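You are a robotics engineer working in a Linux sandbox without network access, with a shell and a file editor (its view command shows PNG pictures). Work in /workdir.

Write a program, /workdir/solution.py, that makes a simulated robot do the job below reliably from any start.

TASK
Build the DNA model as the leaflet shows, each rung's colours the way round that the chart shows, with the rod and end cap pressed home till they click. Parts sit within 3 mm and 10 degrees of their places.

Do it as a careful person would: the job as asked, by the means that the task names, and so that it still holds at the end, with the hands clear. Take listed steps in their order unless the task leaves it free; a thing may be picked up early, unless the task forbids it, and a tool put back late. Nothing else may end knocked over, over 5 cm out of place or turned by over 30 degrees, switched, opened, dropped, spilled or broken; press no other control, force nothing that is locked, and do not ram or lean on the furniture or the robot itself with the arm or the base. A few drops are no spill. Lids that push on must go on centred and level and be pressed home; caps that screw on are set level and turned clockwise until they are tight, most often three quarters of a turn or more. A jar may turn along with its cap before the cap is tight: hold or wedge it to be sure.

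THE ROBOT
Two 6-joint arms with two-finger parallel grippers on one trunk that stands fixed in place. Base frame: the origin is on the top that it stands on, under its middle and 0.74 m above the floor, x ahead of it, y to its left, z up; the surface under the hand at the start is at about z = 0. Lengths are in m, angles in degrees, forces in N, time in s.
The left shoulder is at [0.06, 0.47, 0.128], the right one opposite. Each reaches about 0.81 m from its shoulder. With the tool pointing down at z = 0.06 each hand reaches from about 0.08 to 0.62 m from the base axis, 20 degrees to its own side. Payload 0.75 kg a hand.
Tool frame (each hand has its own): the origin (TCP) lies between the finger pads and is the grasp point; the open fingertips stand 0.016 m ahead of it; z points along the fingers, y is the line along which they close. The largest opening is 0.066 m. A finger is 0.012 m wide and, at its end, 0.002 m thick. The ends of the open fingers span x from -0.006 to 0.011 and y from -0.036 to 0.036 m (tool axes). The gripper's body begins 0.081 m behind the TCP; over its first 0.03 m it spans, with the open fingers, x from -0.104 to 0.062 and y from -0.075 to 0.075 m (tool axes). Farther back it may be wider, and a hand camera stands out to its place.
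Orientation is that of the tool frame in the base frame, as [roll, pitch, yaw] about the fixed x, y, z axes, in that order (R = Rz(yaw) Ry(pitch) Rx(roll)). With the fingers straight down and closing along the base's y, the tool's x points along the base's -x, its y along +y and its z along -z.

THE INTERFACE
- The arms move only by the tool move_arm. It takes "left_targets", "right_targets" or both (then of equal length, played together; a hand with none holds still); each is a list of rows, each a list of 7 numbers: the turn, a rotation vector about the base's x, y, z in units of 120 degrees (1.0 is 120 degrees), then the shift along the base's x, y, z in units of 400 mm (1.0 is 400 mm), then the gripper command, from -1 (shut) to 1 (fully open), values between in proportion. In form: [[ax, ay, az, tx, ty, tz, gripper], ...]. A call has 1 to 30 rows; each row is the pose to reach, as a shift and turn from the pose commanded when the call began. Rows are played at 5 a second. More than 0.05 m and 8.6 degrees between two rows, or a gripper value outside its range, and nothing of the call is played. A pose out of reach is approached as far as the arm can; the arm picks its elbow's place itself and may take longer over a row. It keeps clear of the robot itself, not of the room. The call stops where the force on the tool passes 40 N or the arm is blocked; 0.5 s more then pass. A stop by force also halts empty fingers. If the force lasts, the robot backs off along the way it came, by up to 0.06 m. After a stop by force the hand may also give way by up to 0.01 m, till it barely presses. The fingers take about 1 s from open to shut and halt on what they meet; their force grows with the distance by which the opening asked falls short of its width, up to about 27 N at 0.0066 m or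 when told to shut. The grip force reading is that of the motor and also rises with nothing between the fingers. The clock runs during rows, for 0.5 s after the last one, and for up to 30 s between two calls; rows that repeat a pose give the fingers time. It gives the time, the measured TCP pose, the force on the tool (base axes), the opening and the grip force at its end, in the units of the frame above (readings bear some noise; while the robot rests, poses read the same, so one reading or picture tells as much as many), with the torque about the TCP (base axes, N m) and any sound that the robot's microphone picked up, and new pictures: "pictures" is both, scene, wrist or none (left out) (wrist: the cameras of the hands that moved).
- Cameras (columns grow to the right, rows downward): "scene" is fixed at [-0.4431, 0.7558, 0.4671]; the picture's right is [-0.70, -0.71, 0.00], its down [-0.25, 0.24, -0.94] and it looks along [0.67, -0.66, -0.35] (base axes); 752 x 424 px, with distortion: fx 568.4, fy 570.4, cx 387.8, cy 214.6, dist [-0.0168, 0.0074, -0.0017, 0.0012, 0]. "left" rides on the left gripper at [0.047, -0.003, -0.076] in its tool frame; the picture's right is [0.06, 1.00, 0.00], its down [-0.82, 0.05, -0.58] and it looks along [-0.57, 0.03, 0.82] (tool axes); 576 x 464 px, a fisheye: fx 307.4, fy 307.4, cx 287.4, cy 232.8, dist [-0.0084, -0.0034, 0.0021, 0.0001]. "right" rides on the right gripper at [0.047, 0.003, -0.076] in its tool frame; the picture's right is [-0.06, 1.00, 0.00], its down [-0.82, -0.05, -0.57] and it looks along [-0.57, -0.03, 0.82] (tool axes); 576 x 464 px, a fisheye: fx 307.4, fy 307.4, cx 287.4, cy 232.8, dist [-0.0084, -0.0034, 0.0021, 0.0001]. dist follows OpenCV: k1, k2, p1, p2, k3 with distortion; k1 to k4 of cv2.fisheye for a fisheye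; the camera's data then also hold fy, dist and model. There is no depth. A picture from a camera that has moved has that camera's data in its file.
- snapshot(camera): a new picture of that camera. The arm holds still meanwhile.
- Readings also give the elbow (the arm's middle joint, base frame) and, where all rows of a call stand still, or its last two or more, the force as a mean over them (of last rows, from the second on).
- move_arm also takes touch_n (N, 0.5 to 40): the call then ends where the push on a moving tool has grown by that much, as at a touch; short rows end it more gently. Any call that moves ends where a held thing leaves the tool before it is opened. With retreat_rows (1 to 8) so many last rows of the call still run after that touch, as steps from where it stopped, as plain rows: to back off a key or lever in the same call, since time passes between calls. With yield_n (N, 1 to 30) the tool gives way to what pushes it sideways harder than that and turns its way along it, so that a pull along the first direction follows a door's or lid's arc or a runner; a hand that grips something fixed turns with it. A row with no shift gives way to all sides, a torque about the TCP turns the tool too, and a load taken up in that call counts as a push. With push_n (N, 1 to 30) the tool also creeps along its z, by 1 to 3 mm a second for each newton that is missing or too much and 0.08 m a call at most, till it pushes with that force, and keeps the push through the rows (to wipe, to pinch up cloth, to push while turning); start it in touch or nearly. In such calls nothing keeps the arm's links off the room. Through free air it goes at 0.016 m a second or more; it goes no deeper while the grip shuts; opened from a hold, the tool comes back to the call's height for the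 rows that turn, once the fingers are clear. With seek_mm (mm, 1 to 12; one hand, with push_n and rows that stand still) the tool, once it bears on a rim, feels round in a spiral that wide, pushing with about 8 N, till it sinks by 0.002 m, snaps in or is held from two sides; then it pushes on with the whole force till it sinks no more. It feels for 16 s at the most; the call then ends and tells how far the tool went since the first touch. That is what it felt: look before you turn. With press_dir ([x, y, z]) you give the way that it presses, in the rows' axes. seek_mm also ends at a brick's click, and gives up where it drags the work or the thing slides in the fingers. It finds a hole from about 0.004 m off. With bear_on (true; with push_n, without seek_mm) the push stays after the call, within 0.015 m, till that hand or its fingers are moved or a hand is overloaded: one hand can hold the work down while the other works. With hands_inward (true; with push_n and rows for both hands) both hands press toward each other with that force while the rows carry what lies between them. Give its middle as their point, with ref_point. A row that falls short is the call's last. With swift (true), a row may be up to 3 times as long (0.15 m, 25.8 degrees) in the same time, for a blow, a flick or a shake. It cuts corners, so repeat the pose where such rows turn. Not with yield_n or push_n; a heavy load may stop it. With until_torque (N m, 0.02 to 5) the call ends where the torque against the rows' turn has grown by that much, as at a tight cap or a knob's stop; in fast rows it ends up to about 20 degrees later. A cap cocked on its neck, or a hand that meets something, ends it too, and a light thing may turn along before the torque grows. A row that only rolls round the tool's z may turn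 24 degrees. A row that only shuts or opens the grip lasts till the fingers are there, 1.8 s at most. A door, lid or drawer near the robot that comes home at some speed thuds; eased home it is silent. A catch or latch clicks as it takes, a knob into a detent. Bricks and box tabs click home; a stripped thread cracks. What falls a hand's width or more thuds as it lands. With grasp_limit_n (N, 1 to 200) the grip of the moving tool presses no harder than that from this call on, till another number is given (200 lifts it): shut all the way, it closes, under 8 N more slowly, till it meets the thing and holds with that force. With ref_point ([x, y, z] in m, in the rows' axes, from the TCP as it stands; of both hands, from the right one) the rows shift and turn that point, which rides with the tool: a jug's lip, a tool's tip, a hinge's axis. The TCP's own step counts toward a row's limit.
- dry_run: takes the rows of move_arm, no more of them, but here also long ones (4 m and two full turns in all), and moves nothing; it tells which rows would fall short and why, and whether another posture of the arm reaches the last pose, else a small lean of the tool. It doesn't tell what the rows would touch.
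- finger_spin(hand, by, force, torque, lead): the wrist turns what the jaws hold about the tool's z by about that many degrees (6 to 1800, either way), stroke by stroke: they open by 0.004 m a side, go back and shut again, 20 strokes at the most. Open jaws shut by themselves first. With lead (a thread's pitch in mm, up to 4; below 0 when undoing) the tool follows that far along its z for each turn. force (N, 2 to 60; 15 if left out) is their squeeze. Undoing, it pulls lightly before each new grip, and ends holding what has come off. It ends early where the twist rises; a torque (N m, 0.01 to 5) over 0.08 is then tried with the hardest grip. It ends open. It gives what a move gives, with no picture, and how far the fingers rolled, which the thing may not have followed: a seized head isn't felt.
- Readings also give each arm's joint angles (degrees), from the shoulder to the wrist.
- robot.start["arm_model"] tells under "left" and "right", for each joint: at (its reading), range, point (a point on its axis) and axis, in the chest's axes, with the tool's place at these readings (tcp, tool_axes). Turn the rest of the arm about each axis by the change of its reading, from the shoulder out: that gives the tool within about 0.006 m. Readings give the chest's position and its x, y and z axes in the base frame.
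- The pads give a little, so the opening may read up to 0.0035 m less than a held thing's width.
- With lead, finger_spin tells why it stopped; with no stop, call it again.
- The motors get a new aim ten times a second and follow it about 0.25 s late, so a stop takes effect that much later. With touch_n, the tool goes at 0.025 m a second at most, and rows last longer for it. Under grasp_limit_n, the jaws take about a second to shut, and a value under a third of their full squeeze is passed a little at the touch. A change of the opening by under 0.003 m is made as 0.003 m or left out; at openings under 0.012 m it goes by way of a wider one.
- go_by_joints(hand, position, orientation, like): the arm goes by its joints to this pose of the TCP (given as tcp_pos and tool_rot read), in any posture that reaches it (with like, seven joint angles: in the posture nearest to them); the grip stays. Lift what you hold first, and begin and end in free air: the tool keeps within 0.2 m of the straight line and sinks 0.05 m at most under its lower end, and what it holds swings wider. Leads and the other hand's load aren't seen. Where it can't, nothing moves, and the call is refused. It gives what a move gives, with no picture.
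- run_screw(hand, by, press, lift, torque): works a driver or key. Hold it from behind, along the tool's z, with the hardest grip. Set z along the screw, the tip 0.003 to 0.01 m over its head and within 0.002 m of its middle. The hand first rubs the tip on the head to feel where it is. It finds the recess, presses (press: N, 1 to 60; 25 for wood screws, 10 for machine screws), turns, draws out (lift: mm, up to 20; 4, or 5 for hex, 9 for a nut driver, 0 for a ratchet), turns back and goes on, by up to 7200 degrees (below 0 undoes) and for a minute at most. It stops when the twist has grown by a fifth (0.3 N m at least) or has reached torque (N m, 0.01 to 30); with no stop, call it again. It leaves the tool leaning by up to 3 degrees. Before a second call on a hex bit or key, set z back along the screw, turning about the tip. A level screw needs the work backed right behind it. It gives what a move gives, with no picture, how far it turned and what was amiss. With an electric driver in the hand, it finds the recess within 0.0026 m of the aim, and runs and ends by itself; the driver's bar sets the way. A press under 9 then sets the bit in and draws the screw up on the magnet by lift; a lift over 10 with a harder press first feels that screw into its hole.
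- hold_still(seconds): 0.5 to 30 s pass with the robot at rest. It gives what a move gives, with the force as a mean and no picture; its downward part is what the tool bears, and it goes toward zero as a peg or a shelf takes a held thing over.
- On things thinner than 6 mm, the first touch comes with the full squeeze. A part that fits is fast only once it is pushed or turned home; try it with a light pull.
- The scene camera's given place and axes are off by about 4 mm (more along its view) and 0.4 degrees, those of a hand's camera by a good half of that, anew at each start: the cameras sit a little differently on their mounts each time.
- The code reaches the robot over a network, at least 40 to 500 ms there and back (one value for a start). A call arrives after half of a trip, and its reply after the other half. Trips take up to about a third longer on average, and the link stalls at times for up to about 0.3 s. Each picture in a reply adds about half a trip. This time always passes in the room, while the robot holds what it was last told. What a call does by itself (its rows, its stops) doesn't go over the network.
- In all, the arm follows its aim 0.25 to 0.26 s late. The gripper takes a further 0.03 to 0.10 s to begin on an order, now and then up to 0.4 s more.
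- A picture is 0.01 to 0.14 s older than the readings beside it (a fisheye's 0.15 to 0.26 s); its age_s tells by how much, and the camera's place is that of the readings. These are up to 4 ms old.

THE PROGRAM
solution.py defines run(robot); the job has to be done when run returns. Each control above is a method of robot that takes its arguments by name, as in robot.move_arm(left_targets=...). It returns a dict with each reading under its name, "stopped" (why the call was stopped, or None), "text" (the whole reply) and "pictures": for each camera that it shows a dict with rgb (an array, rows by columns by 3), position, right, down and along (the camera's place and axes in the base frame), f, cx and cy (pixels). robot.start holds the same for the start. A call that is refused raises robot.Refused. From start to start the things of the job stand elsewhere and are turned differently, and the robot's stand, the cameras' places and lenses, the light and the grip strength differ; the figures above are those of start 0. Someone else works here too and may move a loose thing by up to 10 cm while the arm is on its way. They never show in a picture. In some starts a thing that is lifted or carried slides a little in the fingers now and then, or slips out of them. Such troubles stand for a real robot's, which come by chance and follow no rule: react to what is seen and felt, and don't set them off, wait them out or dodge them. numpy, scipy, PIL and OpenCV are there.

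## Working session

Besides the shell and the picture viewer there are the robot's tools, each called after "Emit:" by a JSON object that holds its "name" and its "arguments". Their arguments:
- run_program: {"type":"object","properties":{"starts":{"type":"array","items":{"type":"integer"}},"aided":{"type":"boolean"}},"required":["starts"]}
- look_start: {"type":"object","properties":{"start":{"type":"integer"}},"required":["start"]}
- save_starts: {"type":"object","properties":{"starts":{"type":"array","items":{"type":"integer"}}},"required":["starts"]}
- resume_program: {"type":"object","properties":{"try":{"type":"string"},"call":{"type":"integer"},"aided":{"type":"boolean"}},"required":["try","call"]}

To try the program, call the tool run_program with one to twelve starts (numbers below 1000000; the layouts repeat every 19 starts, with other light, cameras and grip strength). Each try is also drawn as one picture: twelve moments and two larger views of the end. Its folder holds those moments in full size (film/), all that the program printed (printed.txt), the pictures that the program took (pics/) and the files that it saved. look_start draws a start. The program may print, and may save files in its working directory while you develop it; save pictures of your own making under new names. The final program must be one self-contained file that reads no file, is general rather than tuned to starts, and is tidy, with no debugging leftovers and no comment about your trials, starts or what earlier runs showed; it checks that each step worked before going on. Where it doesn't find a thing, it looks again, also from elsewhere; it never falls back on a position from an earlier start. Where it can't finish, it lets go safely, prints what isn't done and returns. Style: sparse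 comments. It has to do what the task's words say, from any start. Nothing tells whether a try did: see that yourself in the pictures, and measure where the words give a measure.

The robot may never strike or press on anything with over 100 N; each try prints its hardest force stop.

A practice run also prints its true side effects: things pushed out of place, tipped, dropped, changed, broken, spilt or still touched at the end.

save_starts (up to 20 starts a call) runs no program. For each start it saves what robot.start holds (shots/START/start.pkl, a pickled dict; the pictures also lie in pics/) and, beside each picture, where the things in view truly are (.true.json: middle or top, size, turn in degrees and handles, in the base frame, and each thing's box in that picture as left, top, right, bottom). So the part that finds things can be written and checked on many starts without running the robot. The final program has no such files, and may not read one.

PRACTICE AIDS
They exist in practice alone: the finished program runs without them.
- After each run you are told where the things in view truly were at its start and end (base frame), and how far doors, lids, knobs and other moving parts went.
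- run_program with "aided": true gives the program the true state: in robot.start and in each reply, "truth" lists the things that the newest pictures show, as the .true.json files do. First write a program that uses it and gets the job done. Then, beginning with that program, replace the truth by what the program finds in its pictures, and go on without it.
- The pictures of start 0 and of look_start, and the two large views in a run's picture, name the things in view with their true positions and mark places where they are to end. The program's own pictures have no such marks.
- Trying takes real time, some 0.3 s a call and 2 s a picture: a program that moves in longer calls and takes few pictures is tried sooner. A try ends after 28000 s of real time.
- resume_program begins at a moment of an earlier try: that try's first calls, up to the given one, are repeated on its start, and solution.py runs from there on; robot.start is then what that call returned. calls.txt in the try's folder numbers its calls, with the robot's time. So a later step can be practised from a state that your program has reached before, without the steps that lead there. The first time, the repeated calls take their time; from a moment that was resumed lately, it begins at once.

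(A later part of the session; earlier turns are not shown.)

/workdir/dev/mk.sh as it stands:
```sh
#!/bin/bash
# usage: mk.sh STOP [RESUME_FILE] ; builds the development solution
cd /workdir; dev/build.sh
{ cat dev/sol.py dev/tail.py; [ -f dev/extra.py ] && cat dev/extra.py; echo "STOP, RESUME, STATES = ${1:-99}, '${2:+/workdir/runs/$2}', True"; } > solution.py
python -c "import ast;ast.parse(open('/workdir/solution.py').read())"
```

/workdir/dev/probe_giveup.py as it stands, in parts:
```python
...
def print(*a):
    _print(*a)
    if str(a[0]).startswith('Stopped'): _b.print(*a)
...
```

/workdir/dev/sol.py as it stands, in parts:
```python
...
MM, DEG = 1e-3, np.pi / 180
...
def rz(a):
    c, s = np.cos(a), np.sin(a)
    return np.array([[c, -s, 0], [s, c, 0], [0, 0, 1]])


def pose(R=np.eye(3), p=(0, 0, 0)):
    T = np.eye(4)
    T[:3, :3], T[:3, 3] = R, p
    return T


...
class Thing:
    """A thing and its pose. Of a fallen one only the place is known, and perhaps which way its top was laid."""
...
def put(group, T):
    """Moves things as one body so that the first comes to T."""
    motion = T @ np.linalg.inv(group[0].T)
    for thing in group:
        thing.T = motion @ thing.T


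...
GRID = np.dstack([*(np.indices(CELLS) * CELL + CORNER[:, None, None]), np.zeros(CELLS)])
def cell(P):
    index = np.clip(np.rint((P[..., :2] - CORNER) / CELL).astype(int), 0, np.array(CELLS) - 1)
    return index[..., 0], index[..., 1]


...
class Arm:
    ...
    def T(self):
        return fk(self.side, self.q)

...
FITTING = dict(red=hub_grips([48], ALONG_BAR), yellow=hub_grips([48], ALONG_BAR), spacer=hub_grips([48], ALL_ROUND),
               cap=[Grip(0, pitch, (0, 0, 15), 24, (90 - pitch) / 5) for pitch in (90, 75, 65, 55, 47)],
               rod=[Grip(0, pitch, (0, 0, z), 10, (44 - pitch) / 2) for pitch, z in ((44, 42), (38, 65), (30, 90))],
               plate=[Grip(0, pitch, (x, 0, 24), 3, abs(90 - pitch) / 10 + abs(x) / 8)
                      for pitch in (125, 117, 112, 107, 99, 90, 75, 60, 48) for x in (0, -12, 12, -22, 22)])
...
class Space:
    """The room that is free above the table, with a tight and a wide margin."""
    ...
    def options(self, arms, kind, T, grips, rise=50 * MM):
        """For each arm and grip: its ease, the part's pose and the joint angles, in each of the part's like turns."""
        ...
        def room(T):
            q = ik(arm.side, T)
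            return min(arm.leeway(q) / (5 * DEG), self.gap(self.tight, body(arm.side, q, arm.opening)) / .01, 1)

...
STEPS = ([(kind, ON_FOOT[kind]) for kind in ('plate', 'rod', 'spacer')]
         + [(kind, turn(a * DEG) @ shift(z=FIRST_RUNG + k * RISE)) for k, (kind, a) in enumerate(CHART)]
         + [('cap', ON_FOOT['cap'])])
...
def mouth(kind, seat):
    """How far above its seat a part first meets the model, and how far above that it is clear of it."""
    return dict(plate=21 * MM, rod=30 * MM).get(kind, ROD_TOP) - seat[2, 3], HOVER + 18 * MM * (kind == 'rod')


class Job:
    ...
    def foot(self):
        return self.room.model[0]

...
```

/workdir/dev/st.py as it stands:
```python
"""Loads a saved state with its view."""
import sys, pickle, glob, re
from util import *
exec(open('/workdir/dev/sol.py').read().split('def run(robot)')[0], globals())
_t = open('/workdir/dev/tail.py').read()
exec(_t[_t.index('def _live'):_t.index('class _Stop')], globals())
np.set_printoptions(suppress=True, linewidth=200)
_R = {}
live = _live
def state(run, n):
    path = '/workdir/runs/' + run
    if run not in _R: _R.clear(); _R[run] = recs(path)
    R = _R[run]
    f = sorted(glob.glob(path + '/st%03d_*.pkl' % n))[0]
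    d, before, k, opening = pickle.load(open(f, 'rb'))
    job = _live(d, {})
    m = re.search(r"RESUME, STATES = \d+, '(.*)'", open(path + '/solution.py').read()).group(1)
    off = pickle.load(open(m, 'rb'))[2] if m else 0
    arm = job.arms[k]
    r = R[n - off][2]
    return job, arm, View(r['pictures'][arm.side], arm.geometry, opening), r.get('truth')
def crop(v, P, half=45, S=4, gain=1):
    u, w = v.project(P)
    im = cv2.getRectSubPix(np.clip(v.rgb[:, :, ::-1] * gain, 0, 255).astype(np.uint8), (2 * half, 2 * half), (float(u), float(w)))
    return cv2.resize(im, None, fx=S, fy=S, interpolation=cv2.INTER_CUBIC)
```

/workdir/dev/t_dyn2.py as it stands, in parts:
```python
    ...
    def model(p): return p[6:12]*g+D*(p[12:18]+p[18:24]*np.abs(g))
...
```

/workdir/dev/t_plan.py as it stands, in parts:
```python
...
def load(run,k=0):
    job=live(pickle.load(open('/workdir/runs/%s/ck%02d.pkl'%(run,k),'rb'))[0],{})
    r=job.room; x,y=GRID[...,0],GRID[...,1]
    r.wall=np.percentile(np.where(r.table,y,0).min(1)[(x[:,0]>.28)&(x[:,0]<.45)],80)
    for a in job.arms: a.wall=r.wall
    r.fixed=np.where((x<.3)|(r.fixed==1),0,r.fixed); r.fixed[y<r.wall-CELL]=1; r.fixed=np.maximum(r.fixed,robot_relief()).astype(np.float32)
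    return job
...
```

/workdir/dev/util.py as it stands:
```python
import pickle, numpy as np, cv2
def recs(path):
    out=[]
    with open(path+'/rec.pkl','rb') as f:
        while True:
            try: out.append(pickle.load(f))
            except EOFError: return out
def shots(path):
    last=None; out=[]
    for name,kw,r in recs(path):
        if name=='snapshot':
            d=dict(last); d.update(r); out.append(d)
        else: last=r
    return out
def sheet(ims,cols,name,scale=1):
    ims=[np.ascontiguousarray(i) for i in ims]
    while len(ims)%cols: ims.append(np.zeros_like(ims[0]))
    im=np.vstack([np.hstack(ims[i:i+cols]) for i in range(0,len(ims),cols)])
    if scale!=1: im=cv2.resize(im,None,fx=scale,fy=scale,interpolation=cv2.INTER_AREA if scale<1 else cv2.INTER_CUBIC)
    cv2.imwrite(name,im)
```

```bash
cd /workdir; mv dev/extra.py dev/probe_regrip.py; cp -r src bak/src_049; echo logs: $(ls runs/*/log.txt | wc -l); echo "with rod step done:" $(grep -l "STEP 2 " runs/*/log.txt | wc -l); grep -H "TROUBLE.*left the tool" runs/*/log.txt | awk '{print $1,$3}' | sed 's/runs.//; s/.log.txt://' | tr '\n' ';'; echo; grep -h "  TROUBLE" runs/03[6-9]*/log.txt runs/04[0-37-9]*/log.txt | cut -c1-60 | sed 's/row [0-9]*//; s/red\|yellow/rung/' | sort | uniq -c | sort -rn | head -20; echo; grep -H "HOLD \(plate\|rod\)" runs/*/log.txt | python -c "
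import sys,re
for l in sys.stdin:
    v=[float(x) for x in re.findall(r'-?\d+\.\d*',l.split('[')[-1])]
    if len(v)==6 and (max(map(abs,v[:3]))>3 or abs(v[4])>3): print(l.strip()[:110])
" | tail -30
```

```text
logs: 106
with rod step done: 78
022_start0 red;027_start35 cap;027_start37 red;033_start4 red;038_start38 red;040_start50 red;040_start50 yellow;043_start68 red;043_start68 red;044_start65 yellow;044_start74 yellow;049_start84 red;
     44   TROUBLE rung there is no way to take it
     34   TROUBLE rung dropped
     16   TROUBLE rung it is not in sight
     10   TROUBLE spacer dropped
      9   TROUBLE spacer there is no way to take it
      7   TROUBLE rung no clear way
      6   TROUBLE rod dropped
      6   TROUBLE plate dropped
      4   TROUBLE spacer it is not in sight
      3   TROUBLE rung stopped in  (left hand): the held thing l
      3   TROUBLE cap dropped
      2   TROUBLE rung the grip missed
      2   TROUBLE rung stopped in  (right hand): the held thing 
      2   TROUBLE rung a pose is out of reach
      2   TROUBLE plate it is not where it was
      1   TROUBLE spacer its teeth do not show
      1   TROUBLE rung stopped in  (right hand): the held thi
      1   TROUBLE rod the grip missed

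runs/022_start4/log.txt:   HOLD rod True [-2.4 -0.6  2.6  0.1  7.9  0.1]
runs/022_start4/log.txt:   HOLD rod True [-2.2 -0.7  2.7  0.1  8.1  0. ]
runs/022_start4/log.txt:   HOLD rod True [-2.1 -0.8  2.8  0.3 10.9  0.3]
runs/022_start4/log.txt:   HOLD rod True [-1.9 -0.8  2.8  0.3 12.4  0.3]
runs/022_start4/log.txt:   HOLD rod True [-1.9 -0.8  2.8  0.1 12.3  0.1]
runs/022_start4/log.txt:   HOLD rod True [-1.8 -0.8  2.8  0.2 12.7  0.2]
runs/022_start4/log.txt:   HOLD rod True [-1.7 -0.8  2.8  0.1 12.8  0.1]
runs/022_start4/log.txt:   HOLD rod True [-1.5 -0.8  2.9  0.1 13.   0.1]
runs/022_start9/log.txt:   HOLD rod True [ 1.5  0.2  2.5 -0.5  3.2 -0.5]
runs/022_start9/log.txt:   HOLD rod True [11.1  0.3 -9.5  0.4  5.3  0.5]
runs/022_start9/log.txt:   HOLD rod True [11.2  0.3 -9.5  0.8  7.4  0.9]
runs/026_start20/log.txt:   HOLD plate True [ 4.  -0.4  1.3  0.1  1.6 -0.1]
runs/027_start34/log.txt:   HOLD plate True [ 0.1  0.1 -0.5 -0.2  4.5  0.1]
runs/027_start35/log.txt:   HOLD rod True [-0.4 -1.  -0.5 -0.1  6.7 -0.1]
runs/038_start38/log.txt:   HOLD plate True [-0.3 -0.  -0.5 -0.   5.7  0.1]
runs/040_start48/log.txt:   HOLD rod True [-1.6 -0.  -0.3 -0.3  4.1 -0.3]
runs/040_start49/log.txt:   HOLD plate True [ 3.5 -0.6 -1.1  0.1  2.2 -0.1]
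runs/040_start53/log.txt:   HOLD plate True [-2.  -0.4 -0.9 -0.1  3.3 -0.1]
runs/043_start64/log.txt:   HOLD rod True [-1.4  0.1 -1.1 -0.1  4.5 -0.1]
runs/043_start65/log.txt:   HOLD plate True [-3.1  0.3  0.7  0.   0.   0.1]
runs/043_start68/log.txt:   HOLD rod True [-1.7 -0.7 -1.4  0.1  4.9  0.1]
runs/044_start75/log.txt:   HOLD plate True [-3.4 -0.4  0.4 -0.1  2.  -0.1]
runs/044_start75/log.txt:   HOLD rod True [ 0.5 -0.8  2.4  0.5 12.2  0.5]
runs/047_start109/log.txt:   HOLD rod True [-0.9 -0.7 -0.2  0.1  7.5  0.1]
```

```bash
cd /workdir; dev/mk.sh 99; cat > dev/t_reach.py <<'EOF'
from st import *
import builtins
d=pickle.load(open('/workdir/runs/047_start106/ck02.pkl','rb'))[0]
job=live(d,{}); room=job.room
room.things=list(room.model)
base=list(room.model)
rng=np.random.default_rng(1)
print('wall',room.wall,'edge',[(y,round(GRID[:,0,0][(room.fixed[:,cell(np.array([0,y]))[1]]>0)&(GRID[:,0,0]>.3)][0],3)) for y in(-.2,-.1,0,.1)])
for n in range(120):
    p=(rng.uniform(.125,.45),rng.uniform(-.14,.06),0); a=rng.uniform(0,360)
    put(base,pose(rz(a*DEG),p)); room.model=base[:1]; room.things=base[:1]; out=[]
    for kind,seat in STEPS:
        sp=Space(room,[t for t in room.model if t.kind=='rod'])
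        ends=sp.options(job.arms,kind,job.foot.T@seat,FITTING[kind],sum(mouth(kind,seat)))
        out.append(round(max([e[0] for v in ends.values() for e in v],default=-9*DEG)/DEG))
        t=Thing(kind,job.foot.T@seat); room.model.append(t); room.things.append(t)
    print(np.round(p[:2],2),round(a),min(out),out,flush=True)
EOF
cd dev; nohup python t_reach.py > /tmp/reach.txt 2>&1 &
```

```text
(no output)
```

Emit:
{"name": "run_program", "arguments": {"starts": [77,78,79,80,82,83,85,86,88,89], "aided": true}}

```text
start 77: the program ran to its end; ended at 1073 s after 593 calls; force stops 0; side effects: none; picture: runs/050_start77/film.png
truly, at the start (base frame, m): model foot middle [0.267, -0.002, 0.017], turned -83.0 degrees; black spacer middle [0.403, 0.501, 0.01], turned -86.0 degrees; red and green rung middle [0.24, -0.223, 0.012], turned -169.0 degrees; red and green rung middle [0.138, 0.358, 0.012], turned 5.0 degrees; yellow and blue rung middle [0.281, 0.235, 0.012], turned -6.0 degrees; yellow and blue rung middle [0.424, 0.078, 0.012], turned -80.0 degrees; yellow and blue rung middle [0.383, -0.313, 0.012], turned 1.0 degrees; red and green rung middle [0.273, 0.13, 0.012], turned -4.0 degrees; yellow and blue rung middle [0.385, -0.06, 0.012], turned 89.0 degrees; red and green rung middle [0.297, 0.343, 0.012], turned 21.0 degrees; red and green rung middle [0.423, 0.234, 0.012], turned -18.0 degrees; yellow and blue rung middle [0.276, -0.141, 0.012], turned 171.0 degrees; yellow and blue rung middle [0.433, -0.191, 0.012], turned -10.0 degrees; red and green rung middle [0.177, -0.377, 0.012], turned 81.0 degrees; name plate middle [0.378, -0.4, 0.043], turned -1.0 degrees; centre rod middle [0.451, -0.401, 0.13], turned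 -91.0 degrees
truly, at the end (base frame, m): model foot middle [0.267, -0.002, 0.017], turned -83.0 degrees; black spacer middle [0.268, -0.002, 0.04], turned -119.0 degrees; red and green rung middle [0.267, -0.002, 0.057], turned -84.0 degrees; red and green rung middle [0.267, -0.002, 0.233], turned -47.0 degrees; yellow and blue rung middle [0.267, -0.002, 0.089], turned -11.0 degrees; yellow and blue rung middle [0.267, -0.002, 0.217], turned -82.0 degrees; yellow and blue rung middle [0.267, -0.002, 0.201], turned 63.0 degrees; red and green rung middle [0.267, -0.002, 0.137], turned 98.0 degrees; yellow and blue rung middle [0.268, -0.002, 0.121], turned -118.0 degrees; red and green rung middle [0.267, -0.002, 0.073], turned 132.0 degrees; red and green rung middle [0.268, -0.002, 0.169], turned -8.0 degrees; yellow and blue rung middle [0.267, -0.002, 0.105], turned -154.0 degrees; yellow and blue rung middle [0.268, -0.002, 0.153], turned 135.0 degrees; red and green rung middle [0.268, -0.002, 0.185], turned 27.0 degrees; name plate middle [0.222, -0.007, 0.028], turned 97.0 degrees; end cap middle [0.267, -0.002, 0.254], turned -132.0 degrees
16 steps; ['105:spacer:it is not in sight']

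start 78: the program ran to its end; ended at 911 s after 531 calls; force stops 0; side effects: none; picture: runs/050_start78/film.png
truly, at the start (base frame, m): model foot middle [0.239, -0.009, 0.017], turned -96.0 degrees; black spacer middle [0.41, 0.391, 0.01], turned 177.0 degrees; red and green rung middle [0.214, -0.255, 0.012], turned 176.0 degrees; red and green rung middle [0.411, 0.303, 0.012], turned -8.0 degrees; yellow and blue rung middle [0.219, 0.194, 0.012], turned 179.0 degrees; yellow and blue rung middle [0.44, 0.084, 0.012], turned 177.0 degrees; yellow and blue rung middle [0.395, -0.309, 0.012], turned 12.0 degrees; red and green rung middle [0.234, 0.119, 0.012], turned -10.0 degrees; yellow and blue rung middle [0.428, 0.015, 0.012], turned -2.0 degrees; red and green rung middle [0.138, 0.313, 0.012], turned -64.0 degrees; red and green rung middle [0.431, 0.228, 0.012], turned -7.0 degrees; yellow and blue rung middle [0.227, -0.155, 0.012], turned 151.0 degrees; yellow and blue rung middle [0.398, -0.199, 0.012], turned -1.0 degrees; red and green rung middle [0.212, -0.38, 0.012], turned 142.0 degrees; name plate middle [0.351, -0.408, 0.043], turned -11.0 degrees; centre rod middle [0.423, -0.421, 0.13], turned -101.0 degrees
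truly, at the end (base frame, m): model foot middle [0.239, -0.009, 0.017], turned -96.0 degrees; black spacer middle [0.239, -0.009, 0.04], turned 48.0 degrees; red and green rung middle [0.239, -0.009, 0.185], turned 13.0 degrees; red and green rung middle [0.239, -0.009, 0.233], turned -60.0 degrees; yellow and blue rung middle [0.239, -0.009, 0.121], turned -132.0 degrees; yellow and blue rung middle [0.239, -0.009, 0.105], turned -168.0 degrees; yellow and blue rung middle [0.239, -0.009, 0.201], turned 48.0 degrees; red and green rung middle [0.239, -0.009, 0.057], turned -96.0 degrees; yellow and blue rung middle [0.239, -0.009, 0.217], turned -95.0 degrees; red and green rung middle [0.239, -0.009, 0.137], turned 84.0 degrees; red and green rung middle [0.239, -0.009, 0.169], turned -22.0 degrees; yellow and blue rung middle [0.239, -0.009, 0.089], turned -24.0 degrees; yellow and blue rung middle [0.239, -0.009, 0.153], turned 121.0 degrees; red and green rung middle [0.239, -0.009, 0.073], turned 120.0 degrees; name plate middle [0.194, -0.004, 0.028], turned 84.0 degrees; end cap middle [0.239, -0.009, 0.254], turned -32.0 degrees
16 steps;

start 79: the program ran to its end; ended at 947 s after 562 calls; force stops 0; side effects: none; picture: runs/050_start79/film.png
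truly, at the start (base frame, m): model foot middle [0.234, -0.009, 0.017], turned -19.0 degrees; black spacer middle [0.12, 0.298, 0.01], turned -66.0 degrees; red and green rung middle [0.144, -0.169, 0.012], turned -41.0 degrees; red and green rung middle [0.38, 0.407, 0.012], turned 121.0 degrees; yellow and blue rung middle [0.283, 0.137, 0.012], turned 8.0 degrees; yellow and blue rung middle [0.437, 0.091, 0.012], turned 170.0 degrees; yellow and blue rung middle [0.443, -0.264, 0.012], turned 10.0 degrees; red and green rung middle [0.418, 0.207, 0.012], turned 77.0 degrees; yellow and blue rung middle [0.397, -0.044, 0.012], turned -127.0 degrees; red and green rung middle [0.217, 0.438, 0.012], turned -161.0 degrees; red and green rung middle [0.142, 0.174, 0.012], turned -119.0 degrees; yellow and blue rung middle [0.395, -0.149, 0.012], turned 0.0 degrees; yellow and blue rung middle [0.442, -0.529, 0.012], turned 9.0 degrees; red and green rung middle [0.256, -0.416, 0.012], turned 95.0 degrees; name plate middle [0.406, -0.406, 0.043], turned 5.0 degrees; centre rod middle [0.479, -0.4, 0.13], turned -85.0 degrees
truly, at the end (base frame, m): model foot middle [0.234, -0.009, 0.017], turned -19.0 degrees; black spacer middle [0.234, -0.009, 0.04], turned 125.0 degrees; red and green rung middle [0.234, -0.008, 0.057], turned -19.0 degrees; red and green rung middle [0.234, -0.009, 0.137], turned 161.0 degrees; yellow and blue rung middle [0.234, -0.009, 0.105], turned -91.0 degrees; yellow and blue rung middle [0.234, -0.009, 0.201], turned 124.0 degrees; yellow and blue rung middle [0.234, -0.009, 0.089], turned 52.0 degrees; red and green rung middle [0.234, -0.009, 0.169], turned 52.0 degrees; yellow and blue rung middle [0.234, -0.009, 0.121],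 turned -56.0 degrees; red and green rung middle [0.234, -0.009, 0.233], turned 17.0 degrees; red and green rung middle [0.234, -0.009, 0.185], turned 88.0 degrees; yellow and blue rung middle [0.234, -0.009, 0.153], turned -164.0 degrees; yellow and blue rung middle [0.234, -0.009, 0.217], turned -19.0 degrees; red and green rung middle [0.234, -0.009, 0.073], turned -163.0 degrees; name plate middle [0.218, -0.054, 0.028], turned -19.0 degrees; end cap middle [0.234, -0.009, 0.254], turned 76.0 degrees
16 steps; ['456:yellow:it is not in sight']

start 80: the program ran to its end; ended at 1043 s after 556 calls; force stops 0; side effects: none; picture: runs/050_start80/film.png
truly, at the start (base frame, m): model foot middle [0.421, 0.037, 0.017], turned -100.0 degrees; black spacer middle [0.203, 0.395, 0.01], turned -20.0 degrees; red and green rung middle [0.288, -0.196, 0.012], turned -85.0 degrees; red and green rung middle [0.388, 0.305, 0.012], turned -4.0 degrees; yellow and blue rung middle [0.421, 0.495, 0.012], turned -170.0 degrees; yellow and blue rung middle [0.432, 0.169, 0.012], turned -173.0 degrees; yellow and blue rung middle [0.323, -0.468, 0.012], turned 38.0 degrees; red and green rung middle [0.395, 0.39, 0.012], turned -159.0 degrees; yellow and blue rung middle [0.436, -0.116, 0.012], turned 179.0 degrees; red and green rung middle [0.147, 0.286, 0.012], turned 111.0 degrees; red and green rung middle [0.424, 0.24, 0.012], turned 0.0 degrees; yellow and blue rung middle [0.221, 0.016, 0.012], turned -118.0 degrees; yellow and blue rung middle [0.464, -0.206, 0.012], turned -4.0 degrees; red and green rung middle [0.2, -0.327, 0.012], turned -77.0 degrees; name plate middle [0.387, -0.342, 0.043], turned 34.0 degrees; centre rod middle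 [0.447, -0.301, 0.13], turned -56.0 degrees
truly, at the end (base frame, m): model foot middle [0.421, 0.037, 0.017], turned -100.0 degrees; black spacer middle [0.421, 0.037, 0.04], turned -136.0 degrees; red and green rung middle [0.421, 0.037, 0.137], turned 81.0 degrees; red and green rung middle [0.421, 0.037, 0.233], turned -63.0 degrees; yellow and blue rung middle [0.421, 0.037, 0.201], turned 45.0 degrees; yellow and blue rung middle [0.421, 0.037, 0.105], turned -170.0 degrees; yellow and blue rung middle [0.421, 0.037, 0.217], turned -99.0 degrees; red and green rung middle [0.421, 0.037, 0.073], turned 117.0 degrees; yellow and blue rung middle [0.421, 0.037, 0.121], turned -134.0 degrees; red and green rung middle [0.421, 0.037, 0.057], turned -100.0 degrees; red and green rung middle [0.421, 0.037, 0.169], turned -27.0 degrees; yellow and blue rung middle [0.422, 0.037, 0.089], turned -27.0 degrees; yellow and blue rung middle [0.421, 0.037, 0.153], turned 117.0 degrees; red and green rung middle [0.421, 0.037, 0.185], turned 9.0 degrees; name plate middle [0.376, 0.047, 0.033], turned 80.0 degrees; end cap middle [0.421, 0.037, 0.254], turned -97.0 degrees
16 steps;

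start 82: the program ran to its end; ended at 936 s after 548 calls; force stops 0; side effects: none; picture: runs/050_start82/film.png
truly, at the start (base frame, m): model foot middle [0.244, -0.025, 0.017], turned -81.0 degrees; black spacer middle [0.406, 0.411, 0.01], turned -71.0 degrees; red and green rung middle [0.269, -0.253, 0.012], turned -178.0 degrees; red and green rung middle [0.222, 0.24, 0.012], turned 30.0 degrees; yellow and blue rung middle [0.138, 0.347, 0.012], turned 170.0 degrees; yellow and blue rung middle [0.42, -0.033, 0.012], turned -144.0 degrees; yellow and blue rung middle [0.265, -0.546, 0.012], turned 178.0 degrees; red and green rung middle [0.219, 0.138, 0.012], turned 7.0 degrees; yellow and blue rung middle [0.402, -0.146, 0.012], turned 158.0 degrees; red and green rung middle [0.422, 0.091, 0.012], turned 169.0 degrees; red and green rung middle [0.381, 0.255, 0.012], turned -114.0 degrees; yellow and blue rung middle [0.237, -0.163, 0.012], turned 167.0 degrees; yellow and blue rung middle [0.435, -0.276, 0.012], turned -32.0 degrees; red and green rung middle [0.171, -0.352, 0.012], turned 132.0 degrees; name plate middle [0.355, -0.381, 0.043], turned 1.0 degrees; centre rod middle [0.428, -0.38, 0.13], turned -89.0 degrees
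truly, at the end (base frame, m): model foot middle [0.244, -0.025, 0.017], turned -81.0 degrees; black spacer middle [0.244, -0.025, 0.04], turned 64.0 degrees; red and green rung middle [0.244, -0.025, 0.185], turned 27.0 degrees; red and green rung middle [0.244, -0.025, 0.137], turned 100.0 degrees; yellow and blue rung middle [0.244, -0.025, 0.217], turned -81.0 degrees; yellow and blue rung middle [0.244, -0.025, 0.121], turned -116.0 degrees; yellow and blue rung middle [0.244, -0.025, 0.089], turned -7.0 degrees; red and green rung middle [0.244, -0.025, 0.073], turned 136.0 degrees; yellow and blue rung middle [0.244, -0.025, 0.153], turned 135.0 degrees; red and green rung middle [0.244, -0.025, 0.169], turned -9.0 degrees; red and green rung middle [0.244, -0.025, 0.057], turned -80.0 degrees; yellow and blue rung middle [0.244, -0.025, 0.105], turned -152.0 degrees; yellow and blue rung middle [0.244, -0.025, 0.201], turned 63.0 degrees; red and green rung middle [0.244, -0.025, 0.233], turned -45.0 degrees; name plate middle [0.198, -0.032, 0.028], turned 99.0 degrees; end cap middle [0.244, -0.025, 0.254], turned -42.0 degrees
16 steps;

start 83: the program ran to its end; ended at 1037 s after 567 calls; force stops 0; side effects: none; picture: runs/050_start83/film.png
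truly, at the start (base frame, m): model foot middle [0.249, -0.059, 0.017], turned -87.0 degrees; black spacer middle [0.169, 0.081, 0.01], turned 42.0 degrees; red and green rung middle [0.213, -0.412, 0.012], turned 80.0 degrees; red and green rung middle [0.421, 0.259, 0.012], turned -4.0 degrees; yellow and blue rung middle [0.153, 0.17, 0.012], turned 6.0 degrees; yellow and blue rung middle [0.457, 0.088, 0.012], turned 135.0 degrees; yellow and blue rung middle [0.348, -0.357, 0.012], turned 0.0 degrees; red and green rung middle [0.312, 0.079, 0.012], turned 7.0 degrees; yellow and blue rung middle [0.423, -0.196, 0.012], turned -177.0 degrees; red and green rung middle [0.305, 0.466, 0.012], turned 9.0 degrees; red and green rung middle [0.185, 0.287, 0.012], turned -175.0 degrees; yellow and blue rung middle [0.288, -0.232, 0.012], turned -122.0 degrees; yellow and blue rung middle [0.429, -0.059, 0.012], turned 48.0 degrees; red and green rung middle [0.441, -0.288, 0.012], turned -1.0 degrees; name plate middle [0.369, -0.441, 0.043], turned 0.0 degrees; centre rod middle [0.442, -0.44, 0.13], turned -90.0 degrees
truly, at the end (base frame, m): model foot middle [0.25, -0.059, 0.017], turned -87.0 degrees; black spacer middle [0.25, -0.06, 0.04], turned 57.0 degrees; red and green rung middle [0.25, -0.059, 0.233], turned -51.0 degrees; red and green rung middle [0.25, -0.059, 0.169], turned -16.0 degrees; yellow and blue rung middle [0.249, -0.059, 0.217], turned -87.0 degrees; yellow and blue rung middle [0.249, -0.059, 0.201], turned 57.0 degrees; yellow and blue rung middle [0.25, -0.059, 0.089], turned -15.0 degrees; red and green rung middle [0.25, -0.059, 0.185], turned 20.0 degrees; yellow and blue rung middle [0.25, -0.059, 0.121], turned -123.0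 degrees; red and green rung middle [0.249, -0.06, 0.073], turned 129.0 degrees; red and green rung middle [0.25, -0.06, 0.057], turned -87.0 degrees; yellow and blue rung middle [0.25, -0.059, 0.105], turned -159.0 degrees; yellow and blue rung middle [0.25, -0.059, 0.153], turned 128.0 degrees; red and green rung middle [0.25, -0.059, 0.137], turned 92.0 degrees; name plate middle [0.204, -0.062, 0.028], turned 93.0 degrees; end cap middle [0.25, -0.059, 0.254], turned -121.0 degrees
16 steps; ['442:yellow:it is not in sight']

start 85: the program ran to its end; ended at 435 s after 286 calls; force stops 0; side effects: none; picture: runs/050_start85/film.png
truly, at the start (base frame, m): model foot middle [0.281, -0.059, 0.017], turned -178.0 degrees; black spacer middle [0.13, 0.304, 0.01], turned 64.0 degrees; red and green rung middle [0.313, -0.246, 0.012], turned 0.0 degrees; red and green rung middle [0.349, 0.297, 0.012], turned 72.0 degrees; yellow and blue rung middle [0.195, 0.19, 0.012], turned 6.0 degrees; yellow and blue rung middle [0.426, 0.106, 0.012], turned 20.0 degrees; yellow and blue rung middle [0.452, -0.423, 0.012], turned -13.0 degrees; red and green rung middle [0.198, 0.09, 0.012], turned 17.0 degrees; yellow and blue rung middle [0.447, -0.204, 0.012], turned -180.0 degrees; red and green rung middle [0.32, 0.436, 0.012], turned -148.0 degrees; red and green rung middle [0.393, 0.191, 0.012], turned 0.0 degrees; yellow and blue rung middle [0.274, -0.177, 0.012], turned 177.0 degrees; yellow and blue rung middle [0.446, -0.126, 0.012], turned 7.0 degrees; red and green rung middle [0.169, -0.29, 0.012], turned -22.0 degrees; name plate middle [0.258, -0.413, 0.043], turned 2.0 degrees; centre rod middle [0.331, -0.411, 0.13], turned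 -88.0 degrees
truly, at the end (base frame, m): model foot middle [0.281, -0.059, 0.017], turned -178.0 degrees; black spacer middle [0.13, 0.304, 0.01], turned 64.0 degrees; red and green rung middle [0.313, -0.246, 0.012], turned 0.0 degrees; red and green rung middle [0.349, 0.297, 0.012], turned 72.0 degrees; yellow and blue rung middle [0.195, 0.19, 0.012], turned 6.0 degrees; yellow and blue rung middle [0.426, 0.106, 0.012], turned 20.0 degrees; yellow and blue rung middle [0.452, -0.423, 0.012], turned -13.0 degrees; red and green rung middle [0.198, 0.09, 0.012], turned 17.0 degrees; yellow and blue rung middle [0.447, -0.204, 0.012], turned -180.0 degrees; red and green rung middle [0.32, 0.436, 0.012], turned -148.0 degrees; red and green rung middle [0.393, 0.191, 0.012], turned 0.0 degrees; yellow and blue rung middle [0.274, -0.177, 0.012], turned 177.0 degrees; yellow and blue rung middle [0.449, -0.125, 0.012], turned 11.0 degrees; red and green rung middle [0.169, -0.29, 0.012], turned -22.0 degrees; name plate middle [0.28, -0.012, 0.028], turned 2.0 degrees; centre rod middle [0.383, -0.088, 0.028], turned 80.0 degrees
1 steps; ['106:rod:it is not on the model', '134:rod:it is not in sight', '161:rod:it is not in sight', '184:rod:it is not in sight', '209:rod:it is not in sight', '236:rod:it is not in sight', '261:rod:it is not in sight', '286:rod:it is not in sight']

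start 86: the program ran to its end; ended at 1192 s after 642 calls; force stops 0; side effects: none; picture: runs/050_start86/film.png
truly, at the start (base frame, m): model foot middle [0.185, -0.089, 0.017], turned -15.0 degrees; black spacer middle [0.256, 0.046, 0.01], turned 90.0 degrees; red and green rung middle [0.214, -0.238, 0.012], turned 163.0 degrees; red and green rung middle [0.399, 0.39, 0.012], turned -63.0 degrees; yellow and blue rung middle [0.14, 0.28, 0.012], turned 176.0 degrees; yellow and blue rung middle [0.391, 0.115, 0.012], turned -168.0 degrees; yellow and blue rung middle [0.432, -0.321, 0.012], turned 0.0 degrees; red and green rung middle [0.136, 0.116, 0.012], turned 0.0 degrees; yellow and blue rung middle [0.39, -0.143, 0.012], turned 3.0 degrees; red and green rung middle [0.37, 0.287, 0.012], turned -2.0 degrees; red and green rung middle [0.344, 0.217, 0.012], turned -3.0 degrees; yellow and blue rung middle [0.357, -0.008, 0.012], turned 110.0 degrees; yellow and blue rung middle [0.351, -0.225, 0.012], turned -2.0 degrees; red and green rung middle [0.283, -0.323, 0.012], turned 6.0 degrees; name plate middle [0.35, -0.414, 0.043], turned -13.0 degrees; centre rod middle [0.421, -0.431, 0.13], turned -103.0 degrees
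truly, at the end (base frame, m): model foot middle [0.185, -0.089, 0.017], turned -15.0 degrees; black spacer middle [0.185, -0.089, 0.04], turned 129.0 degrees; red and green rung middle [0.186, -0.089, 0.057], turned -15.0 degrees; red and green rung middle [0.185, -0.09, 0.185], turned 92.0 degrees; yellow and blue rung middle [0.185, -0.09, 0.105], turned -88.0 degrees; yellow and blue rung middle [0.186, -0.089, 0.201], turned 129.0 degrees; yellow and blue rung middle [0.186, -0.089, 0.217], turned -15.0 degrees; red and green rung middle [0.186, -0.089, 0.073], turned -160.0 degrees; yellow and blue rung middle [0.185, -0.09, 0.153], turned -159.0 degrees; red and green rung middle [0.185, -0.09, 0.233], turned 21.0 degrees; red and green rung middle [0.185, -0.09, 0.169], turned 57.0 degrees; yellow and blue rung middle [0.186, -0.089, 0.121], turned -51.0 degrees; yellow and blue rung middle [0.185, -0.09, 0.089], turned 56.0 degrees; red and green rung middle [0.185, -0.089, 0.137], turned 165.0 degrees; name plate middle [0.173, -0.134, 0.028], turned -15.0 degrees; end cap middle [0.185, -0.089, 0.254], turned 103.0 degrees
16 steps; ['108:spacer:it is not in sight']

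start 88: the program ran to its end; ended at 1065 s after 624 calls; force stops 0; side effects: none; picture: runs/050_start88/film.png
truly, at the start (base frame, m): model foot middle [0.228, -0.04, 0.017], turned 0.0 degrees; black spacer middle [0.248, 0.165, 0.01], turned -174.0 degrees; red and green rung middle [0.252, -0.252, 0.012], turned 176.0 degrees; red and green rung middle [0.468, 0.358, 0.012], turned -125.0 degrees; yellow and blue rung middle [0.158, 0.109, 0.012], turned 75.0 degrees; yellow and blue rung middle [0.318, 0.087, 0.012], turned -164.0 degrees; yellow and blue rung middle [0.387, -0.085, 0.012], turned -170.0 degrees; red and green rung middle [0.222, 0.366, 0.012], turned -161.0 degrees; yellow and blue rung middle [0.358, -0.168, 0.012], turned 169.0 degrees; red and green rung middle [0.228, 0.273, 0.012], turned 4.0 degrees; red and green rung middle [0.442, 0.225, 0.012], turned 9.0 degrees; yellow and blue rung middle [0.203, -0.156, 0.012], turned -3.0 degrees; yellow and blue rung middle [0.436, -0.306, 0.012], turned -38.0 degrees; red and green rung middle [0.126, -0.301, 0.012], turned -124.0 degrees; name plate middle [0.405, -0.419, 0.043], turned 1.0 degrees; centre rod middle [0.478, -0.418, 0.13], turned -89.0 degrees
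truly, at the end (base frame, m): model foot middle [0.228, -0.04, 0.017], turned 0.0 degrees; black spacer middle [0.229, -0.04, 0.04], turned 144.0 degrees; red and green rung middle [0.228, -0.041, 0.057], turned 0.0 degrees; red and green rung middle [0.229, -0.04, 0.137], turned -179.0 degrees; yellow and blue rung middle [0.228, -0.04, 0.089], turned 72.0 degrees; yellow and blue rung middle [0.228, -0.04, 0.105], turned -71.0 degrees; yellow and blue rung middle [0.229, -0.04, 0.217], turned 0.0 degrees; red and green rung middle [0.228, -0.04, 0.233], turned 36.0 degrees; yellow and blue rung middle [0.228, -0.04, 0.153], turned -143.0 degrees; red and green rung middle [0.228, -0.04, 0.073], turned -144.0 degrees; red and green rung middle [0.228, -0.04, 0.185], turned 109.0 degrees; yellow and blue rung middle [0.228, -0.04, 0.121], turned -35.0 degrees; yellow and blue rung middle [0.228, -0.04, 0.201], turned 144.0 degrees; red and green rung middle [0.228, -0.04, 0.169], turned 72.0 degrees; name plate middle [0.229, -0.086, 0.028], turned 0.0 degrees; end cap middle [0.228, -0.04, 0.254], turned 36.0 degrees
16 steps; ['539:red:stopped in row 5 (left hand): the held thing left the tool; the comman']

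start 89: the program ran to its end; ended at 1301 s after 628 calls; force stops 0; side effects: none; picture: runs/050_start89/film.png
truly, at the start (base frame, m): model foot middle [0.248, -0.016, 0.017], turned 107.0 degrees; black spacer middle [0.311, 0.298, 0.01], turned 0.0 degrees; red and green rung middle [0.278, -0.243, 0.012], turned -179.0 degrees; red and green rung middle [0.403, 0.318, 0.012], turned 158.0 degrees; yellow and blue rung middle [0.172, 0.217, 0.012], turned -14.0 degrees; yellow and blue rung middle [0.445, -0.041, 0.012], turned 9.0 degrees; yellow and blue rung middle [0.437, -0.317, 0.012], turned 1.0 degrees; red and green rung middle [0.351, 0.155, 0.012], turned 106.0 degrees; yellow and blue rung middle [0.432, -0.139, 0.012], turned -176.0 degrees; red and green rung middle [0.197, 0.351, 0.012], turned -72.0 degrees; red and green rung middle [0.459, 0.122, 0.012], turned -126.0 degrees; yellow and blue rung middle [0.258, -0.161, 0.012], turned 159.0 degrees; yellow and blue rung middle [0.42, -0.234, 0.012], turned 22.0 degrees; red and green rung middle [0.199, -0.389, 0.012], turned 93.0 degrees; name plate middle [0.397, -0.406, 0.043], turned -4.0 degrees; centre rod middle [0.47, -0.411, 0.13], turned -94.0 degrees
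truly, at the end (base frame, m): model foot middle [0.249, -0.016, 0.017], turned 108.0 degrees; black spacer middle [0.249, -0.016, 0.04], turned -108.0 degrees; red and green rung middle [0.249, -0.016, 0.073], turned -37.0 degrees; red and green rung middle [0.249, -0.016, 0.233], turned 143.0 degrees; yellow and blue rung middle [0.249, -0.016, 0.105], turned 36.0 degrees; yellow and blue rung middle [0.249, -0.016, 0.201], turned -109.0 degrees; yellow and blue rung middle [0.249, -0.016, 0.217], turned 107.0 degrees; red and green rung middle [0.249, -0.016, 0.057], turned 108.0 degrees; yellow and blue rung middle [0.249, -0.016, 0.153], turned -39.0 degrees; red and green rung middle [0.249, -0.016, 0.169], turned 178.0 degrees; red and green rung middle [0.249, -0.016, 0.137], turned -74.0 degrees; yellow and blue rung middle [0.249, -0.016, 0.089], turned 179.0 degrees; yellow and blue rung middle [0.249, -0.016, 0.121], turned 71.0 degrees; red and green rung middle [0.249, -0.016, 0.185], turned -145.0 degrees; name plate middle [0.293, -0.001, 0.028], turned 108.0 degrees; end cap middle [0.249, -0.016, 0.254], turned 15.0 degrees
16 steps;
```

```bash
cd /workdir; sed -n '/STEP 0/,/STEP 2/p' runs/050_start80/log.txt | cut -c1-190 | head -75; grep "^TRUE" runs/050_start80/log.txt | cut -c1-60
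```

```text
STEP 0 plate after call 50 t 101
  plan plate ends 15 merit 13
  move plate right (0, 112, (22, 0, 24)) [ 0.385 -0.344  0.026] [0.377 0.042 0.011] True
   moved red [ 0.287 -0.199 -0.   ] False
   52 fit holder share 0.79 166 [-0.1 -1.1 -0.5  0.  -0.  -0.1]
   glide right 46 [ 0.4 -1.3 -0.2] 0.25 [1.1 0.2 1.3] [ 0.17  0.46  0.33  0.13 -0.1  -0.2 ]
   glide right 7 [ 0.2 -0.7  1.1] 0.34 [0.5 1.  1.9] [-0.06  0.42  0.28  0.13  0.04 -0.2 ]
   glide right 4 [ 0.4 -0.5  0.6] 0.17 [0.4 0.2 1.7] [-0.27  0.47  0.18  0.09 -0.04 -0.13]
   glide right 4 [0.5 0.  1.3] 0.29 [-0.5  0.   1.9] [-0.23  0.42  0.12  0.05 -0.09 -0.09]
   opening 0.0018 [-0.4 -0.   1.1  0.  -0.1  0.1]
   glide right 45 [1.4 1.4 0.7] 0.29 [-0.3 -0.2 -3. ] [-0.2  -0.33 -0.33 -0.07  0.1   0.14]
   glide right 220 [-1.8 -0.3  0.4] 0.4 [-2.9 -0.9 -3.7] [-0.11 -0.12 -0.12 -0.13 -0.04  0.19]
   61 fit foot share 0.85 176 [-1.6 -1.6  0.2 -0.   0.  -0. ]
   61 fit plate share 0.97 28 [-0.4 -0.   1.7 -0.   0.6  0. ]
   HOLD plate True [ 0.3 -0.   2.4  0.   0.5  0. ]
   glide right 48 [-3.6 -1.  -3.1] 0.33 [ 4.8  7.3 -0.6] [ 0.27 -0.87  0.33  0.06 -0.1  -0.05]
   glide right 6 [0.2 1.2 0.5] 0.34 [ 5.1  7.3 -1.2] [ 0.26 -0.81  0.2  -0.03 -0.06  0.2 ]
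   glide right 9 [0.5 0.9 1.6] 0.2 [0.7 1.4 2.2] [ 0.22  0.87  0.18  0.13 -0.01 -0.2 ]
   glide right 4 [ 1.8 -0.8  0.9] 0.6 [0.2 1.4 1.6] [ 0.21  0.87  0.02 -0.13  0.05  0.08]
   glide right 3 [-0.2 -0.1  0.5] 0.28 [-1.8 -3.4  2.5] [ 0.17  0.87 -0.33 -0.07 -0.02  0.2 ]
   glide right 9 [-0.6  0.2 -7.4] 0.19 [-0.9 -4.1  7.8] [ 0.22  1.44  0.76  0.3  -0.91 -0.35]
   stir 1.5 [ 0.6 -0.2  7.4]
   stir 2.5 [ 0.9 -1.1  4.3]
   SINK plate [ 0.8 -0.6  2.6]
   glide right 9 [-1.3  0.1 -5.7] 0.17 [-1.9 -4.4  6.5] [ 0.44  1.13  1.01  0.04 -1.08 -0.24]
   stir 1.5 [ 1.3 -0.1  5.7]
   stir 2.5 [0.5 0.8 5.7]
   stir 3.5 [1.3 0.3 5.4]
   SINK plate [1.2 0.7 5.4]
   glide right 60 [-0.5 -1.1 -1.6] 0.2 [ 4.2  5.5 -0.5] [-0.27 -0.84  0.33 -0.06 -0.08 -0.2 ]
   77 fit foot share 0.82 199 [-1.   0.4 -0.1 -0.1  0.   0.1]
   77 fit plate share 0.93 0 [ 0.7  0.4 -1.9 -0.3  0.3 -0.4]
   77 fit plate share 0.96 0 [ 0.7  1.1 -2.   0.9  0.2 -0.6]
   77 fit plate share 0.95 0 [ 0.8  0.1 -1.9 -0.9  0.2 -0.4]
   THERE plate 0.188 0.2
   CHECK plate [ 0.8  0.1 -1.9 -0.9  0.2 -0.4] False
TRUE foot [0.421, 0.037] -100 | nam:z11,a180,t9,d46
STEP 1 rod after call 77 t 167
  plan rod ends 15 merit 20
  move rod right (0, 44, (0, 0, 42)) [ 0.447 -0.304  0.007] [0.422 0.037 0.012] True
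   79 fit holder share 0.64 118 [ 0.8  0.9 -0.1 -0.   0.  -0.6]
   glide right 42 [0.1 1.  2.1] 0.41 [0.2 1.3 1.9] [-0.26  0.65  0.22 -0.02 -0.02  0.19]
   glide right 5 [ 0.8 -1.   0.6] 0.42 [0.  1.3 1.3] [-0.27  0.66  0.33 -0.09 -0.1   0.2 ]
   glide right 6 [-0.4  0.4  0.4] 0.14 [0.7 0.9 1.8] [-0.23  0.72  0.3  -0.13 -0.02  0.2 ]
   glide right 3 [ 0.4 -0.2  0.9] 0.24 [-0.1  0.7  2.1] [-0.27  0.63  0.33 -0.13 -0.1   0.17]
   opening 0.0086 [-0.2 -0.1  0.8 -0.1  0.3 -0.1]
   glide right 45 [-0.6  2.   0. ] 0.11 [-0.1  0.9 -3.6] [ 0.   -0.64 -0.33  0.13  0.1  -0.2 ]
   87 fit foot share 1.00 68 [ 1.5  0.1  0.1  0.  -0.  -0.2]
   87 fit rod share 0.71 36 [0.  0.5 0.  0.2 0.2 0. ]
   HOLD rod True [-0.3  0.3  0.6 -0.2  0.5 -0.2]
   glide right 50 [-0.2 -0.8  0.9] 0.39 [-3.6 -7.8 -1.4] [-0.27  0.81 -0.25  0.13  0.1  -0.2 ]
   glide right 10 [-0.6 -2.2 -2.5] 0.2 [0.2 1.3 1.7] [-0.27  0.79  0.33 -0.13 -0.1   0.2 ]
   glide right 12 [0.1 0.7 0.7] 0.19 [1.1 1.3 1. ] [-0.27  0.9   0.24 -0.05 -0.1   0.15]
   glide right 8 [-0.6  0.2 -0.2] 0.18 [0.3 1.1 1.6] [-0.23  0.88  0.33 -0.11 -0.1   0.2 ]
   glide right 5 [-0.6  0.2  0.6] 0.1 [0.6 1.2 0.4] [-0.18  0.86  0.33 -0.1  -0.08  0.2 ]
   glide right 3 [-0.3  0.7  1.2] 0.16 [0.  1.8 0.9] [-0.15  0.86  0.26 -0.07 -0.08  0.16]
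   glide right 8 [ 0.2 -0.9  0.5] 0.2 [0.4 1.6 0.8] [-0.17  0.8   0.45 -0.27  0.04  0.26]
   SINK rod [-0.2  0.9 -0.5]
   glide right 14 [ 0.4 -0.6 -4. ] 0.57 [-0.6  1.3  6.4] [-0.21  1.47 -0.08  0.08  0.27  0.04]
   SINK rod [-0.4  0.6  4. ]
   press 3 [ 0. -0.  0.] [ 0.1  0.  -0.2] [1.6 3.9 7.1] lead [-0.    1.33  0.6   0.54  0.02 -0.22] tq [-0.   1.8  1.1  0.4  0.   0. ] False
   press 6 [-0.1 -0.  -0.2] [ 0.2 -0.2  0.1] [ 1.3  4.7 10.3] lead [-0.02  1.93  0.37  1.39  0.49 -0.63] tq [-0.   3.6  2.1  0.8  0.1  0. ] False
   press 9 [-0.3 -0.  -0.2] [ 0.1 -0.2  0.3] [ 0.3  0.7 11.9] lead [-0.03  2.55  0.25  2.08  0.87 -0.8 ] tq [-0.   5.5  3.2  1.1  0.1  0. ] False
   press 12 [-0.3 -0.1 -0.3] [-0.1 -0.   0. ] [ 0.4  0.2 14.1] lead [-0.05  2.94  0.6   2.42  0.74 -0.68] tq [-0.   7.3  4.3  1.5  0.1  0. ] False
   REPLY 100 {'heard': 'snap'}
   press 15 [-0.2  0.2 -1.4] [-0.1  0.1  0.1] [ 1.7  3.5 17.4] lead [-0.04  3.29  0.87  2.76  0.88 -0.55] tq [-0.   9.1  5.3  1.9  0.1  0. ] True
   glide right 60 [-0.   1.3 -2.5] 0.39 [ 2.6  7.  -0.2] [ 0.27 -0.65  0.1   0.13  0.1   0.04]
   105 fit foot share 0.85 133 [ 0.3  0.5 -0.2 -0.1  0.  -0. ]
   105 fit rod share 0.78 0 [-0.1 -0.1  0.4  0.3 -0.4  0. ]
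   THERE rod 0.228 0.236
   CHECK rod [-0.1 -0.1  0.4  0.3 -0.4  0. ] True
TRUE foot [0.421, 0.037] -100 | nam:z11,a180,t9,d46 cen:z12,a106,t0,d0
STEP 2 spacer after call 105 t 210
TRUE foot [0.421, 0.037] -100 | 
TRUE foot [0.421, 0.037] -100 | nam:z11,a180,t9,d46
TRUE foot [0.421, 0.037] -100 | nam:z11,a180,t9,d46 cen:z12,
TRUE foot [0.421, 0.037] -100 | nam:z11,a180,t9,d46 bla:z30,
TRUE foot [0.421, 0.037] -100 | nam:z11,a180,t9,d46 bla:z30,
TRUE foot [0.421, 0.037] -100 | nam:z11,a180,t9,d46 bla:z30,
TRUE foot [0.421, 0.037] -100 | nam:z11,a180,t9,d46 bla:z30,
TRUE foot [0.421, 0.037] -100 | nam:z11,a180,t9,d46 bla:z30,
TRUE foot [0.421, 0.037] -100 | nam:z11,a180,t9,d46 bla:z30,
TRUE foot [0.421, 0.037] -100 | nam:z11,a180,t9,d46 bla:z30,
TRUE foot [0.421, 0.037] -100 | nam:z11,a180,t9,d46 bla:z30,
TRUE foot [0.421, 0.037] -100 | nam:z11,a180,t9,d46 bla:z30,
TRUE foot [0.421, 0.037] -100 | nam:z11,a180,t9,d46 bla:z30,
TRUE foot [0.421, 0.037] -100 | nam:z11,a180,t9,d46 bla:z30,
TRUE foot [0.421, 0.037] -100 | nam:z11,a180,t9,d46 bla:z30,
TRUE foot [0.421, 0.037] -100 | nam:z11,a180,t9,d46 bla:z30,
TRUE foot [0.421, 0.037] -100 | nam:z11,a180,t9,d46 bla:z30,
```

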